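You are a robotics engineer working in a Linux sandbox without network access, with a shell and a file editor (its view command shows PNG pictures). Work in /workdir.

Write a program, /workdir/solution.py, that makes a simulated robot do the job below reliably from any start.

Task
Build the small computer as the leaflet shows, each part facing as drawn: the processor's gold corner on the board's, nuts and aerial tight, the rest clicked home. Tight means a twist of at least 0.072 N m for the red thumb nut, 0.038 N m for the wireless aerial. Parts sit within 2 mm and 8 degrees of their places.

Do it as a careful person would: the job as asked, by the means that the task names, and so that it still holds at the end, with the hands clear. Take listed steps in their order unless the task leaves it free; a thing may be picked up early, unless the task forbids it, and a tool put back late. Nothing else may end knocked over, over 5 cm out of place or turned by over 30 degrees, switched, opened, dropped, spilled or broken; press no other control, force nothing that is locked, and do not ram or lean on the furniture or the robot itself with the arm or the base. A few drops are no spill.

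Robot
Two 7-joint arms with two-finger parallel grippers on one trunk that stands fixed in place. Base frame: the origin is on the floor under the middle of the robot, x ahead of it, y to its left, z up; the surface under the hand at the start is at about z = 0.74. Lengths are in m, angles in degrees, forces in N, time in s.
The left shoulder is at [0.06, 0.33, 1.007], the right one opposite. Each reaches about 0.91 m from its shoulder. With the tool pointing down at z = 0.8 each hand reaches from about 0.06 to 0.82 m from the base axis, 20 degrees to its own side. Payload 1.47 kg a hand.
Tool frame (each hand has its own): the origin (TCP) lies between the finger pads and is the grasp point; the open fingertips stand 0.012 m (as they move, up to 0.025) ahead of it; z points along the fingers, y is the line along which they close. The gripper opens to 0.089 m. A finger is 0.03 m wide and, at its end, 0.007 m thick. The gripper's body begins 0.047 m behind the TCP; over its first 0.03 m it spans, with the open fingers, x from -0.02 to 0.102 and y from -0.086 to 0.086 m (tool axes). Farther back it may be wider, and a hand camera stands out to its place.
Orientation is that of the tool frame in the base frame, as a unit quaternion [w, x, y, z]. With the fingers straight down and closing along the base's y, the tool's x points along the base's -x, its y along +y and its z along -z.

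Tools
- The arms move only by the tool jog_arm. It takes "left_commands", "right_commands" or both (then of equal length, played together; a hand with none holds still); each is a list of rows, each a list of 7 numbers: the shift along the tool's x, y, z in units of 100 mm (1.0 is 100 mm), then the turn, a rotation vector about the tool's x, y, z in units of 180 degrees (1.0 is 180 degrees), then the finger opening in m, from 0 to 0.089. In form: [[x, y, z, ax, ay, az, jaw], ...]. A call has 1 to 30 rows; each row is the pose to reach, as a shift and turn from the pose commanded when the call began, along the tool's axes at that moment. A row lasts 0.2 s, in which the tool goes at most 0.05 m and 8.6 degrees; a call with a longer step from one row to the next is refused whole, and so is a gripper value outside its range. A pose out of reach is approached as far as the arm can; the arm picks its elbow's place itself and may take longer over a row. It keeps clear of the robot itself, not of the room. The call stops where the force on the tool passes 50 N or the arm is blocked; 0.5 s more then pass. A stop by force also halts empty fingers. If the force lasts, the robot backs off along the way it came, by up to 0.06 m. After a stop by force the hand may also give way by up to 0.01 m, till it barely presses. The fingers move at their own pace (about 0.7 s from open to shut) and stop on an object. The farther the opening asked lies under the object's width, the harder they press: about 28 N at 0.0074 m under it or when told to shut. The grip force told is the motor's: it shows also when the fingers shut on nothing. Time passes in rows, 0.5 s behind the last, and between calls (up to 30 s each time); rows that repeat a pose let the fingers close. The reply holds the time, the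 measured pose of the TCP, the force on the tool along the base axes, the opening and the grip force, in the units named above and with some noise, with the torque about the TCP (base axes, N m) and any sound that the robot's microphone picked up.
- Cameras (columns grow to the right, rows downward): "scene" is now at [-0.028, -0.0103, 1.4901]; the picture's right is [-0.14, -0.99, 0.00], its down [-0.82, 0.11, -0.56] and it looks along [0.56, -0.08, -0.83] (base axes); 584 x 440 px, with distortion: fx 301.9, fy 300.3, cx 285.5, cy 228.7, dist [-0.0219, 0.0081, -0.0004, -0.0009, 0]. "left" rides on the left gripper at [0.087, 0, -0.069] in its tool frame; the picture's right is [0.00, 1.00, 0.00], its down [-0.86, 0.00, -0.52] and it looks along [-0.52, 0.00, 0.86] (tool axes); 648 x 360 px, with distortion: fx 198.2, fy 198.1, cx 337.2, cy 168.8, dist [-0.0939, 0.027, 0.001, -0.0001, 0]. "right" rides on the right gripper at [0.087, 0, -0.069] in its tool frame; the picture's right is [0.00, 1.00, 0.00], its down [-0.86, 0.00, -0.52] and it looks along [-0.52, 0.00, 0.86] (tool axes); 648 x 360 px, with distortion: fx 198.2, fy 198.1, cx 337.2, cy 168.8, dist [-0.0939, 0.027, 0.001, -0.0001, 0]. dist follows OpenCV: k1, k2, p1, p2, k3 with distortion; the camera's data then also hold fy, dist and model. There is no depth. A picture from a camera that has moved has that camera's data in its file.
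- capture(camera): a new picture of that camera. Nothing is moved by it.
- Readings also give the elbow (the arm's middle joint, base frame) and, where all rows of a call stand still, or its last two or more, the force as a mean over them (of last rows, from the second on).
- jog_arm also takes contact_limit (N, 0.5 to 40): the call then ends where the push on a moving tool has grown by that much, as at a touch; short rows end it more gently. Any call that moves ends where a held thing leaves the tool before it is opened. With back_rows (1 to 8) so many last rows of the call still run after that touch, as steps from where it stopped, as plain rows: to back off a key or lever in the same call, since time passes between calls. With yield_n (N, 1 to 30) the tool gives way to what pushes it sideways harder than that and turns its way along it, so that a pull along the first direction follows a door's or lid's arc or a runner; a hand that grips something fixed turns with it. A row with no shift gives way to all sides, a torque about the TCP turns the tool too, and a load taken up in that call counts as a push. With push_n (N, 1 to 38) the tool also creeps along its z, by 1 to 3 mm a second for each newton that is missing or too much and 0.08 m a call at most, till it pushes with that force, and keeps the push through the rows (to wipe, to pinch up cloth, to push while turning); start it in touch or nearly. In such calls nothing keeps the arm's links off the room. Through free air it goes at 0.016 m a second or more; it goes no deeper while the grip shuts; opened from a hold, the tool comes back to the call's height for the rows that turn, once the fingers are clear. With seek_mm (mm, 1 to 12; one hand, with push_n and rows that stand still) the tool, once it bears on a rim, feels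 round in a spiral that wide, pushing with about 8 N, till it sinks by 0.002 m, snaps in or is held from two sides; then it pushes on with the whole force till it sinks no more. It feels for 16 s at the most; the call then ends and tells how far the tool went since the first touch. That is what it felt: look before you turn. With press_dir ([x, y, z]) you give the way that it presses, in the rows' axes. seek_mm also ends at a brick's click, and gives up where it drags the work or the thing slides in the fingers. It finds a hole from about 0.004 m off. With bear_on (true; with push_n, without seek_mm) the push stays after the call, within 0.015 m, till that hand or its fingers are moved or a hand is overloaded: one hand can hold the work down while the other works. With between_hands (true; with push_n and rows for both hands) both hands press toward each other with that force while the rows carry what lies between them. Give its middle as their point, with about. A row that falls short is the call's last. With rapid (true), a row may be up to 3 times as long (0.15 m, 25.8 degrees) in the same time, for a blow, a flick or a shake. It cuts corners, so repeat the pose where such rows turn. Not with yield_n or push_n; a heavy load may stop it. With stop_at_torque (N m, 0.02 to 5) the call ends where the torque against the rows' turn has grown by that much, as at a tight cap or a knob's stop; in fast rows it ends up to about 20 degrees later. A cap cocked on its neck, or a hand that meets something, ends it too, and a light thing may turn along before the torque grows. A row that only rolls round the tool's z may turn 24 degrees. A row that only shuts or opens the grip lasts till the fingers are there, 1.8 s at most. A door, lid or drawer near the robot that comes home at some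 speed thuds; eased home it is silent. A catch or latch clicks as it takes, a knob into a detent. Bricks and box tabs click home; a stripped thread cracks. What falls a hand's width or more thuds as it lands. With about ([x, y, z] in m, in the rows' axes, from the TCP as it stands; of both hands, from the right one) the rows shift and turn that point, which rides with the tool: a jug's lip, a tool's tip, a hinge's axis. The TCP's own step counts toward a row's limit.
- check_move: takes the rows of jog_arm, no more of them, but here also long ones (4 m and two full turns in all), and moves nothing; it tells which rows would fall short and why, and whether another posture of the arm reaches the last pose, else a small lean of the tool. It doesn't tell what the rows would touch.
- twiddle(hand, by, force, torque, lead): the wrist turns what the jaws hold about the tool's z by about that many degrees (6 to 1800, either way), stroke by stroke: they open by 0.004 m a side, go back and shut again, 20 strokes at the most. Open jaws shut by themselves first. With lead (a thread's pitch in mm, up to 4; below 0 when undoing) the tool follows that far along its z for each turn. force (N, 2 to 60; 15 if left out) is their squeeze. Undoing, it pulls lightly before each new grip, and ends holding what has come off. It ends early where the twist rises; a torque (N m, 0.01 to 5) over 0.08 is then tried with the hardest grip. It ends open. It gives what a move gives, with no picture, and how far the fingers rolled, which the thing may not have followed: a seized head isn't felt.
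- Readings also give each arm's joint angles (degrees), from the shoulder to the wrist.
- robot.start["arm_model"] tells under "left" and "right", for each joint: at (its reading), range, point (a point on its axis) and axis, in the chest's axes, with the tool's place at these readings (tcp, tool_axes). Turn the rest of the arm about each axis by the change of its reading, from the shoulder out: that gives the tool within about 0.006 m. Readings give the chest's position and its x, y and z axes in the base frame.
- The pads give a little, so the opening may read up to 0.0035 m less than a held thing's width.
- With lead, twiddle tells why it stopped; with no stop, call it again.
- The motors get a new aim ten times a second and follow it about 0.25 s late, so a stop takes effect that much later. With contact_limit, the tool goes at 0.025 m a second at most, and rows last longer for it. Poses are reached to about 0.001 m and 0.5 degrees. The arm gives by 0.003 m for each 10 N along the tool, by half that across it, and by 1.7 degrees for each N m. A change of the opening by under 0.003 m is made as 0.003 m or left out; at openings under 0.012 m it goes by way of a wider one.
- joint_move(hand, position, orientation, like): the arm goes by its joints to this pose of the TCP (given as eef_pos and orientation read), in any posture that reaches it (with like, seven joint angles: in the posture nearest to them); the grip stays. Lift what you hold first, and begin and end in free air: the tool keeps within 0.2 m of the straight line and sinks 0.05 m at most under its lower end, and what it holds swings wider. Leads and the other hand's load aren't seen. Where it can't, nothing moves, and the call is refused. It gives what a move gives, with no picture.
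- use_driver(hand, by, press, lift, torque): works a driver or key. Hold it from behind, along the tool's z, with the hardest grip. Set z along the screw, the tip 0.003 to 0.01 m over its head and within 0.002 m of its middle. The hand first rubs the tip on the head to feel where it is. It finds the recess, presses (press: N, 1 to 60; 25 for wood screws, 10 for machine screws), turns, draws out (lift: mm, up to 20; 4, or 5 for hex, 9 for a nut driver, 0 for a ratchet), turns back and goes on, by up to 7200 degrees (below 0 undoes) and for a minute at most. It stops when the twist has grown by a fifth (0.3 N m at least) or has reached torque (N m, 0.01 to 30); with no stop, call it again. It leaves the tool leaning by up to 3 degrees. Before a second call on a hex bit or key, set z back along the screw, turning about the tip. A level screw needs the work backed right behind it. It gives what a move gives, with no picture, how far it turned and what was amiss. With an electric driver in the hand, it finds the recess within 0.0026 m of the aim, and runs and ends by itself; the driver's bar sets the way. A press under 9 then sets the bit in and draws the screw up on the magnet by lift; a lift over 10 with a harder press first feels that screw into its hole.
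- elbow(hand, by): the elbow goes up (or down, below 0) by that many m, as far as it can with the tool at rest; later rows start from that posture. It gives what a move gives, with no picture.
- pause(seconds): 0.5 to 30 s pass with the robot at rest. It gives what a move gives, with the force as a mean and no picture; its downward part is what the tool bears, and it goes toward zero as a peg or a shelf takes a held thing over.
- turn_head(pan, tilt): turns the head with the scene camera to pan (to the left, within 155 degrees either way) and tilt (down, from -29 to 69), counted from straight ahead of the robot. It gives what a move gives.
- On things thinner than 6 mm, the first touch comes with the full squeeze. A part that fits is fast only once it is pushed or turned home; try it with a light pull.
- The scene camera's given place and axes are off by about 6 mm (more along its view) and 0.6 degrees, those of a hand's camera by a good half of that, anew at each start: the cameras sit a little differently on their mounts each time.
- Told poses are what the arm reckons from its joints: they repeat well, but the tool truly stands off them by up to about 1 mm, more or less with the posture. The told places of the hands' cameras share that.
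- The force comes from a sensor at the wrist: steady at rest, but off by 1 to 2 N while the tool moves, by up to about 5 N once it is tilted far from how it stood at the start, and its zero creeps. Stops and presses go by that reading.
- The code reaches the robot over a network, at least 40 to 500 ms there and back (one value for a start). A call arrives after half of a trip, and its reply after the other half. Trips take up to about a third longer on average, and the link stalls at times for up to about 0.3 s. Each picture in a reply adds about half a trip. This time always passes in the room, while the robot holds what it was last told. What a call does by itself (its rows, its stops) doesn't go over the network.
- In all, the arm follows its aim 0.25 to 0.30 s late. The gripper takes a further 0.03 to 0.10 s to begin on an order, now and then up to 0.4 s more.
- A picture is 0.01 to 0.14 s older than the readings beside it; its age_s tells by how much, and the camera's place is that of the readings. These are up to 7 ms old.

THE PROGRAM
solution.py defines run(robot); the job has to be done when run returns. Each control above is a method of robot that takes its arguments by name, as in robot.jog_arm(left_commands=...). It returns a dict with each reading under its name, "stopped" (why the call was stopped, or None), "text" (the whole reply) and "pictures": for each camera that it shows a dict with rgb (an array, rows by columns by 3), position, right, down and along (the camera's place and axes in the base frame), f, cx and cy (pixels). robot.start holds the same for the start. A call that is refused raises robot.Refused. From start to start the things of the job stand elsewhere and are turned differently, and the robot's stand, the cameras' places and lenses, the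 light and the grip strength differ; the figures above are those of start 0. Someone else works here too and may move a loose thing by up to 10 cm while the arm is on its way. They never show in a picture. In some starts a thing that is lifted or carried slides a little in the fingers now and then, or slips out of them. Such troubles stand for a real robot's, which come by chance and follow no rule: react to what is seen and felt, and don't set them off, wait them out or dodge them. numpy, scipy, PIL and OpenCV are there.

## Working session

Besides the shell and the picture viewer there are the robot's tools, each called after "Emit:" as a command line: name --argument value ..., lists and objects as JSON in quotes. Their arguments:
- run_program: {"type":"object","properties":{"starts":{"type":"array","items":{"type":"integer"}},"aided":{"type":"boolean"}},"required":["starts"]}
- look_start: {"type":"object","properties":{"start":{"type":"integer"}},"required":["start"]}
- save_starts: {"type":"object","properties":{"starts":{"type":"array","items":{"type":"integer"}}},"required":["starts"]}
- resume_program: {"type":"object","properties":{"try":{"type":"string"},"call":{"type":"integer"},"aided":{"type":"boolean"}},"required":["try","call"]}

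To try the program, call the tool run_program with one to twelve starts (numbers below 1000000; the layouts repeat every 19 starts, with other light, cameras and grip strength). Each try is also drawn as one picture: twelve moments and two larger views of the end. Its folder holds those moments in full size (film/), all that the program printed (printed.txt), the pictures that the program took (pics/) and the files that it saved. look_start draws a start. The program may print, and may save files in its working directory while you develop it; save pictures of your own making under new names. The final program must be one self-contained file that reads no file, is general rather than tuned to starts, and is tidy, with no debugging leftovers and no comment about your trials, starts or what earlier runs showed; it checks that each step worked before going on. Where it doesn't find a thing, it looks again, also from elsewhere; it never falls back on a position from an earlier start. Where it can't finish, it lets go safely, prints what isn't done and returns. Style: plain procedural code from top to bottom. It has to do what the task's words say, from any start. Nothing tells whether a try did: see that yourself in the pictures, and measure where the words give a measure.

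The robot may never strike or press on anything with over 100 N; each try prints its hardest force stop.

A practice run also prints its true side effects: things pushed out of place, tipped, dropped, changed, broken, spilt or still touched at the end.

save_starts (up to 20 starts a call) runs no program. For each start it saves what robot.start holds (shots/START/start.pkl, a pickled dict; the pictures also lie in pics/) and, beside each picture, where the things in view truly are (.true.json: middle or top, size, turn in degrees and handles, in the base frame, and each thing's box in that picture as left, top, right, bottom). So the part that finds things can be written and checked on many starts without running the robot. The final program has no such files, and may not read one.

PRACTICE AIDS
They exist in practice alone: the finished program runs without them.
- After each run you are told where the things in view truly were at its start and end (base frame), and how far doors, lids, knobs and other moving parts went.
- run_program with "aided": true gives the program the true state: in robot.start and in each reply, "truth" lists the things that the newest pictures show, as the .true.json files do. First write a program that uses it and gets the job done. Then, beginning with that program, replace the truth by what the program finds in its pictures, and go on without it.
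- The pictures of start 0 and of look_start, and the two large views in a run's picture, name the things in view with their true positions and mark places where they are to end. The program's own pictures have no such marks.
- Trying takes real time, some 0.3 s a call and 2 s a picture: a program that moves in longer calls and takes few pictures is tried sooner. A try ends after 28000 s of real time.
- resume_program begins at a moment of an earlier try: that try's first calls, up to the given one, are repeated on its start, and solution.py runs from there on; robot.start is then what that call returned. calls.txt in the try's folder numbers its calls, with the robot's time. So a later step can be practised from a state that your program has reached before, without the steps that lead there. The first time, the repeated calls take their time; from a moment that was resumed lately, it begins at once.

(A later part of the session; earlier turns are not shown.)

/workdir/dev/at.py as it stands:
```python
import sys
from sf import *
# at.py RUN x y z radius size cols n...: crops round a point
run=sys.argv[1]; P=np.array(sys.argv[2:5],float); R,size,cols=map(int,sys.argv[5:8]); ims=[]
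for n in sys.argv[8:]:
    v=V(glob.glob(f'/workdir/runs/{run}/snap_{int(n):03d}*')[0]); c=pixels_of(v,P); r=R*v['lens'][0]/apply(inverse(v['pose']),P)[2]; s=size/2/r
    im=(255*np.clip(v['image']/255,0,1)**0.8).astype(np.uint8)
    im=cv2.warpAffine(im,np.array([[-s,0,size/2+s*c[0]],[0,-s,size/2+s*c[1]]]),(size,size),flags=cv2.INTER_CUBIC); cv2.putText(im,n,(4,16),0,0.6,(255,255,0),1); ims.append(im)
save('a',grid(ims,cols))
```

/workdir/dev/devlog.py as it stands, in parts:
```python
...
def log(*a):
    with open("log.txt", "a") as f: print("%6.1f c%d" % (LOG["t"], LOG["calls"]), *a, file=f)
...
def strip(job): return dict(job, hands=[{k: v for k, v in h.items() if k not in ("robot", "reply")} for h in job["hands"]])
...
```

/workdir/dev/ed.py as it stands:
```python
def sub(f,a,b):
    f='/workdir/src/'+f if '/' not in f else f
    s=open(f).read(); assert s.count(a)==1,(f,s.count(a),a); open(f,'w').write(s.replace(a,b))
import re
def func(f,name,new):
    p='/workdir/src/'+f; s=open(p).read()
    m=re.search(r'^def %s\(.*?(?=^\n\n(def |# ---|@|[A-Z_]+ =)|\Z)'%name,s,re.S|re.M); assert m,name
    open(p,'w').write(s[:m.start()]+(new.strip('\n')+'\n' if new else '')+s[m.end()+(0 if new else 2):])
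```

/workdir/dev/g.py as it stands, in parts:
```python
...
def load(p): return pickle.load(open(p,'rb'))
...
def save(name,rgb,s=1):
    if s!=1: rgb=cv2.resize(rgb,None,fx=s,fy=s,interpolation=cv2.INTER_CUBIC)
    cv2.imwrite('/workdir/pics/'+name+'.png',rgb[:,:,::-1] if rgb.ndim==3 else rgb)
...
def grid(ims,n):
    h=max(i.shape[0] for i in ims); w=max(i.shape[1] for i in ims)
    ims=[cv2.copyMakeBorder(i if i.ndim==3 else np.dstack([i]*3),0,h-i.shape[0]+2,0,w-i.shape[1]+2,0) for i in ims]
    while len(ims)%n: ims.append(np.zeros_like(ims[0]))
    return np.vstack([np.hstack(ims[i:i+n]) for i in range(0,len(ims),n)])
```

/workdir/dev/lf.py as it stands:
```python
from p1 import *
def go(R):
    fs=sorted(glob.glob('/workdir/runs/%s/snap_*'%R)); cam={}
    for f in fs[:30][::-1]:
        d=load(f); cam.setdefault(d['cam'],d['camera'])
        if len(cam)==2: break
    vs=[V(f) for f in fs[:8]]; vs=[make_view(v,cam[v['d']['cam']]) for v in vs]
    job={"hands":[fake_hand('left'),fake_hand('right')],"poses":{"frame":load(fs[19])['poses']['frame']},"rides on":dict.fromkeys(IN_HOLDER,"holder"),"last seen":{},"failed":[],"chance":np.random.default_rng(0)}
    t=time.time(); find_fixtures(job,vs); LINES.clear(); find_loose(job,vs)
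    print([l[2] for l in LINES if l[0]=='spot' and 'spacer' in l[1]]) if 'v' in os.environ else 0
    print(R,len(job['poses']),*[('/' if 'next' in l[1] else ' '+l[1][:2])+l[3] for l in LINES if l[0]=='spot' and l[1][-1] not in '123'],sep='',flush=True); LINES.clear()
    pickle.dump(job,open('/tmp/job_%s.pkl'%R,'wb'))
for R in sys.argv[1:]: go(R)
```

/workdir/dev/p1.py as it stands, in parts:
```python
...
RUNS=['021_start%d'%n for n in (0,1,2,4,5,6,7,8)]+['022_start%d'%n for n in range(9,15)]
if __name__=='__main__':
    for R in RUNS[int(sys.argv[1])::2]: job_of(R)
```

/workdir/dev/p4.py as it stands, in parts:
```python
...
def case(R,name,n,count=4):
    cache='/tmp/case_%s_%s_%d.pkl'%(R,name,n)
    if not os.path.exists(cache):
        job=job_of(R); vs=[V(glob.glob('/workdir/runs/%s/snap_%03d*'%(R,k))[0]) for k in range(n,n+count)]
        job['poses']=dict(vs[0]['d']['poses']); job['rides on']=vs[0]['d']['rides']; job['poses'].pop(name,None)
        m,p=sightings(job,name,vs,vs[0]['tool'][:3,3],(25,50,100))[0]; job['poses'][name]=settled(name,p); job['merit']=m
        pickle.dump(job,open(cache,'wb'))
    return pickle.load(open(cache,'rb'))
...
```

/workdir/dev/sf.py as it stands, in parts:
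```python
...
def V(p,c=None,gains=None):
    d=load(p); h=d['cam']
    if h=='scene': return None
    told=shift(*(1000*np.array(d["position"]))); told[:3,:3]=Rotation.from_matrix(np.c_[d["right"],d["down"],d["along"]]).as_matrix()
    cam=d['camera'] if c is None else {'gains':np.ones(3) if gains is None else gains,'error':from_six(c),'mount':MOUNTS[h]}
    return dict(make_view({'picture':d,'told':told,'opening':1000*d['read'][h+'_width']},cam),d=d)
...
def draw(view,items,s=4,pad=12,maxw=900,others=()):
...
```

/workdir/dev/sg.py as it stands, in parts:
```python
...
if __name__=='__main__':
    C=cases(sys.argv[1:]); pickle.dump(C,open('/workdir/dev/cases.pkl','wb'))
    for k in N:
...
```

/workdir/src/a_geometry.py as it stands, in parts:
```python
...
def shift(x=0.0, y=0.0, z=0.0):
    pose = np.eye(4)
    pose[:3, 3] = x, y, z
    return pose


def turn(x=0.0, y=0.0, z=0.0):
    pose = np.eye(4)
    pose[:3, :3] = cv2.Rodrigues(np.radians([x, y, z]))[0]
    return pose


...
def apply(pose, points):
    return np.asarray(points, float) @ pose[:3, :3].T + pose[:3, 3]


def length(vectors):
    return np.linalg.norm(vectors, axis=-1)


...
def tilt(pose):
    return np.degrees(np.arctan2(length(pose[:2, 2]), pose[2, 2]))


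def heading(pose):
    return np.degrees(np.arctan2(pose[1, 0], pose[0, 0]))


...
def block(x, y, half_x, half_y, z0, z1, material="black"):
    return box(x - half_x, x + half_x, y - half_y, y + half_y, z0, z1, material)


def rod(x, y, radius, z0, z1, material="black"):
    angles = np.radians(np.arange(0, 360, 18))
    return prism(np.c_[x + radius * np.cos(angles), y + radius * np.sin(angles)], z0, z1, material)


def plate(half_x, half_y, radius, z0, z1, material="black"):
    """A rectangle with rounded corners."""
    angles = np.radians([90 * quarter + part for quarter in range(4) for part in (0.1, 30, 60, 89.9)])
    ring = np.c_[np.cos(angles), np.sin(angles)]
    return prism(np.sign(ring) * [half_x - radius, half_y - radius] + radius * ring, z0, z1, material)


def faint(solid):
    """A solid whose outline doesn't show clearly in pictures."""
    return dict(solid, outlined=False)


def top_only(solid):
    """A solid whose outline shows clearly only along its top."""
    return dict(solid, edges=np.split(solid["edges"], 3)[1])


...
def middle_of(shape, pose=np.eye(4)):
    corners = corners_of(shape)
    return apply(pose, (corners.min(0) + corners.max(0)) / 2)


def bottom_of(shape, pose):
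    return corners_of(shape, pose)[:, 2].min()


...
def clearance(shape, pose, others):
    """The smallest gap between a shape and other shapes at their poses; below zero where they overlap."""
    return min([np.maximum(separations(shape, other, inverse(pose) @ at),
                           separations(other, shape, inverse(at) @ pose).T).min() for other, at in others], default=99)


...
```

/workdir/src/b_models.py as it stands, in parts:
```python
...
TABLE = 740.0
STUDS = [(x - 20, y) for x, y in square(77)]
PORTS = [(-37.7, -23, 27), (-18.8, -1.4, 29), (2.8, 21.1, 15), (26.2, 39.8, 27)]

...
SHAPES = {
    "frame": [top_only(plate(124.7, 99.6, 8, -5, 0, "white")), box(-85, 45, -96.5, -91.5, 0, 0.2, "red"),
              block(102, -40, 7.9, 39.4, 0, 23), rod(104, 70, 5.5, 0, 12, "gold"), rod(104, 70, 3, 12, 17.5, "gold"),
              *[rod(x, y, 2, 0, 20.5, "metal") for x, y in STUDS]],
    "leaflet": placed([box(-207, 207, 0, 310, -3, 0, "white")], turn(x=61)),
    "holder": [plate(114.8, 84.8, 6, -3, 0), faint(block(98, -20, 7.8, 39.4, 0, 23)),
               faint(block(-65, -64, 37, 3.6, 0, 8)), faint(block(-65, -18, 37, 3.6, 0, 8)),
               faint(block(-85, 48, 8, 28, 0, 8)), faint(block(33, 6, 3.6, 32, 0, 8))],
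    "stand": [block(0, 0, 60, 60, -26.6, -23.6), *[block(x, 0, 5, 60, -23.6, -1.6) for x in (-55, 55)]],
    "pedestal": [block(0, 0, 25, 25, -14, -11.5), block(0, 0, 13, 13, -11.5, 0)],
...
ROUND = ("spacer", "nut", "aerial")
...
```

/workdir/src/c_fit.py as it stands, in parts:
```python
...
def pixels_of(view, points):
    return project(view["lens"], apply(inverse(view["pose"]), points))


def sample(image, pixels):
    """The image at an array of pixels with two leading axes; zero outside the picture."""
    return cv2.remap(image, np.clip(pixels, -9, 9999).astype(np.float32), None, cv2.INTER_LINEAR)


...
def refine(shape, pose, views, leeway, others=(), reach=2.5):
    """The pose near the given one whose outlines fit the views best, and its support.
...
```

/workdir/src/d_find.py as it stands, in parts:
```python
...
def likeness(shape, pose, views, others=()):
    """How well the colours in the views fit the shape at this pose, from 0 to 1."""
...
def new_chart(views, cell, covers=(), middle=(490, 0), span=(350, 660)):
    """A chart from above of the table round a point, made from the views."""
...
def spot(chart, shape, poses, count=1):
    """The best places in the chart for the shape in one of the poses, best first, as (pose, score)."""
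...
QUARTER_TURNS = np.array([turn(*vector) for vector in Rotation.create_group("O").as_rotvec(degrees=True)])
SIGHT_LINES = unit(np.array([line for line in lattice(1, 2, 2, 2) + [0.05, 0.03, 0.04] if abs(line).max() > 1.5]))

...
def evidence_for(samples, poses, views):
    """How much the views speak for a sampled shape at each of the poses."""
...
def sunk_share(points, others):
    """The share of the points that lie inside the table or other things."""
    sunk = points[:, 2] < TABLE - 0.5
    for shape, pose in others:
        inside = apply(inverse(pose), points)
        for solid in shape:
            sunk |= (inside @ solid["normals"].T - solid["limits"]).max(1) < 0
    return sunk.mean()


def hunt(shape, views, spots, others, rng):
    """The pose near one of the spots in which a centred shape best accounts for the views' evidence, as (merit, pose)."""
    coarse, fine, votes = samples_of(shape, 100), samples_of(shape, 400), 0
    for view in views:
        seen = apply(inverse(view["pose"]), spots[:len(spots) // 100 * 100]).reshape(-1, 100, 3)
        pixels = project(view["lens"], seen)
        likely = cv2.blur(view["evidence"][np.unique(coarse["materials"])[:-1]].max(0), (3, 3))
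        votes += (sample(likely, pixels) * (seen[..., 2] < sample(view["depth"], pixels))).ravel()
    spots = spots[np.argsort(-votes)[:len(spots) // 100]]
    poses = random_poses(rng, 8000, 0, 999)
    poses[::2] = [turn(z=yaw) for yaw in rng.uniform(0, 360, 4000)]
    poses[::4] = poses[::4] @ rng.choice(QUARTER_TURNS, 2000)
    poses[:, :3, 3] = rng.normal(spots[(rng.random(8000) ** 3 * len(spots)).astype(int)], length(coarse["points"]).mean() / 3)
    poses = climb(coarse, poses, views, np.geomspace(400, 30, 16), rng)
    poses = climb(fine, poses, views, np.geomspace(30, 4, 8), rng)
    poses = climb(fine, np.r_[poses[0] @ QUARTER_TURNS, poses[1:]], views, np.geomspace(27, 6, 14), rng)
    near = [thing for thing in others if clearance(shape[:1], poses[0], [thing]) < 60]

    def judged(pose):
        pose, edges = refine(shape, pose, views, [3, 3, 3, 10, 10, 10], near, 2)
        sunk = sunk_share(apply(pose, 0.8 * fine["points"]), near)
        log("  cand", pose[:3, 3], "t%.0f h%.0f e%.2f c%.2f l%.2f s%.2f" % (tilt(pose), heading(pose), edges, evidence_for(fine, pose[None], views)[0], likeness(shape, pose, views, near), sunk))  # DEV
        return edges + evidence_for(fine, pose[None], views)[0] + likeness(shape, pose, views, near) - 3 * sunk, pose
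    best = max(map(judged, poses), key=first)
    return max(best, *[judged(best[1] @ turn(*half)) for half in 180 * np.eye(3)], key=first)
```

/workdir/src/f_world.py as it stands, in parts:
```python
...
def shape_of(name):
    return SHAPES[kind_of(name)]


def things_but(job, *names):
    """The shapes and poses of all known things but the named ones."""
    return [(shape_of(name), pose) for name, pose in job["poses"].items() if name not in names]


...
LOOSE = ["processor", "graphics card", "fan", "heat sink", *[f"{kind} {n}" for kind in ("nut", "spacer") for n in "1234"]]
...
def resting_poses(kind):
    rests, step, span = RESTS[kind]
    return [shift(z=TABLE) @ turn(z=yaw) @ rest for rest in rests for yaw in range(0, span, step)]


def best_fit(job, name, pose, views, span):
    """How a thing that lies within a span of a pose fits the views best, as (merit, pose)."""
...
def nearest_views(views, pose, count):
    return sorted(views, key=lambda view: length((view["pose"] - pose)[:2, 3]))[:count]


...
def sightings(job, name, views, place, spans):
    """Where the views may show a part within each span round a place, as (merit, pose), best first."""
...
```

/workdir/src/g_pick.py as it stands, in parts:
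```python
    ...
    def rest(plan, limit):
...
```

```bash
cd /workdir/dev && python3 - <<'E'
from ed import *
func('f_world.py','find_loose','''
def find_loose(job, views):
    """Notes those of the loose parts that the views show in their usual rest."""
    for kind, names in itertools.groupby(LOOSE, kind_of):
        chart, found = new_chart(views, 3, things_but(job, "holder")), []
        for pose, score in spot(chart, SHAPES[kind], resting_poses(kind), 10):
            merit, pose = best_fit(job, kind, pose, nearest_views(views, pose, 4), 5)
            if kind not in ROUND or clearance(SHAPES[kind], pose, things_but(job, "leaflet")) > -1.5:
                found.append((merit + score, pose))
        for name in names:
            merit, pose = max(found, key=first, default=(0, None))
            if merit > 1.5:
                log("spot", name, pose[:2, 3], "%.2f" % merit)  # DEV
                found = [other for other in found if length((other[1] - pose)[:2, 3]) > 12]
                job["poses"][name] = pose
        log("spot", "next", 0, "%.2f" % max(found, key=first, default=[0])[0])  # DEV
        if kind == "processor" and kind in job["poses"]:
            job["poses"]["pedestal"] = job["poses"][kind]
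''')
E
sed -i '/os.environ else 0/d' lf.py
cat > hb.py <<'E'
# hb.py PART [kind...]: bench of close sightings
from p1 import *
def chosen():
    C=pickle.load(open('cases.pkl','rb')); out=[]
    for c in C:
        key=c['pos'] if c['off']>90 else 1000*np.array(c['true']['centre'])
        c['key']=key; same=[o for o in out if o['run']==c['run'] and o['name']==c['name'] and length(o['key']-key)<6]
        if not same and (c['merit']<2.9 or c['name'][:3]=='nut') and length((key-c['place'])[:2])<70: out.append(c)
    return sorted(out,key=lambda c:c['name'])
def prep(c):
    R=os.path.basename(c['run']); job=pickle.load(open('/tmp/job_%s.pkl'%R,'rb'))
    vs=[V(glob.glob(c['run']+'/snap_%03d*'%k)[0]) for k in c['views']]
    job['poses']=dict(vs[0]['d']['poses'],leaflet=job['poses']['leaflet']); job['rides on']=vs[0]['d']['rides']; job['poses'].pop(c['name'],None)
    return job,vs
if __name__=='__main__':
    cs=[c for c in chosen() if len(sys.argv)<3 or any(c['name'].startswith(k) for k in sys.argv[2:])]
    for c in cs[int(sys.argv[1])::2]:
        job,vs=prep(c); n=c['name']; m,p=sightings(job,n,vs,vs[0]['tool'][:3,3],(25,50,100))[0]; mid=middle_of(shape_of(n),p)
        t=c['true'] if c['off']<90 else None
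        print(n,c['run'][-11:].replace('_start','.').strip('/'),c['views'][0],'old %.1f t%d new %.1f t%.0f'%(c['merit'],c['tilt'],m,tilt(p)),mid.round().astype(int),'moved %.0f'%length(mid-c['pos']),'err %.0f t%s'%(length(mid-1000*np.array(t['centre'])),t.get('tilt')) if t else '-',flush=True)
E
export OMP_NUM_THREADS=1; python3 lf.py 022_start14 026_start8 021_start5; (timeout 500 python3 hb.py 0 > /tmp/a.txt & timeout 500 python3 hb.py 1 > /tmp/b.txt; wait); sort /tmp/a.txt /tmp/b.txt
```

```text
022_start1423 pr1.88/1.08 gr2.23/1.65 fa2.26/0.77 he1.87/1.31 nu2.27/0.00 sp2.13/1.69
026_start823 pr2.06/1.01 gr2.37/1.60 fa2.51/0.82 he2.29/1.42 nu2.65/0.75 sp2.56/1.76
021_start523 pr1.80/1.10 gr2.23/1.60 fa2.15/0.88 he2.06/1.24 nu2.58/0.57 sp1.94/1.87
Still running in the background as job /tmp/bash_jobs.1000/5ca846a6deb2 (pid 8519).
```

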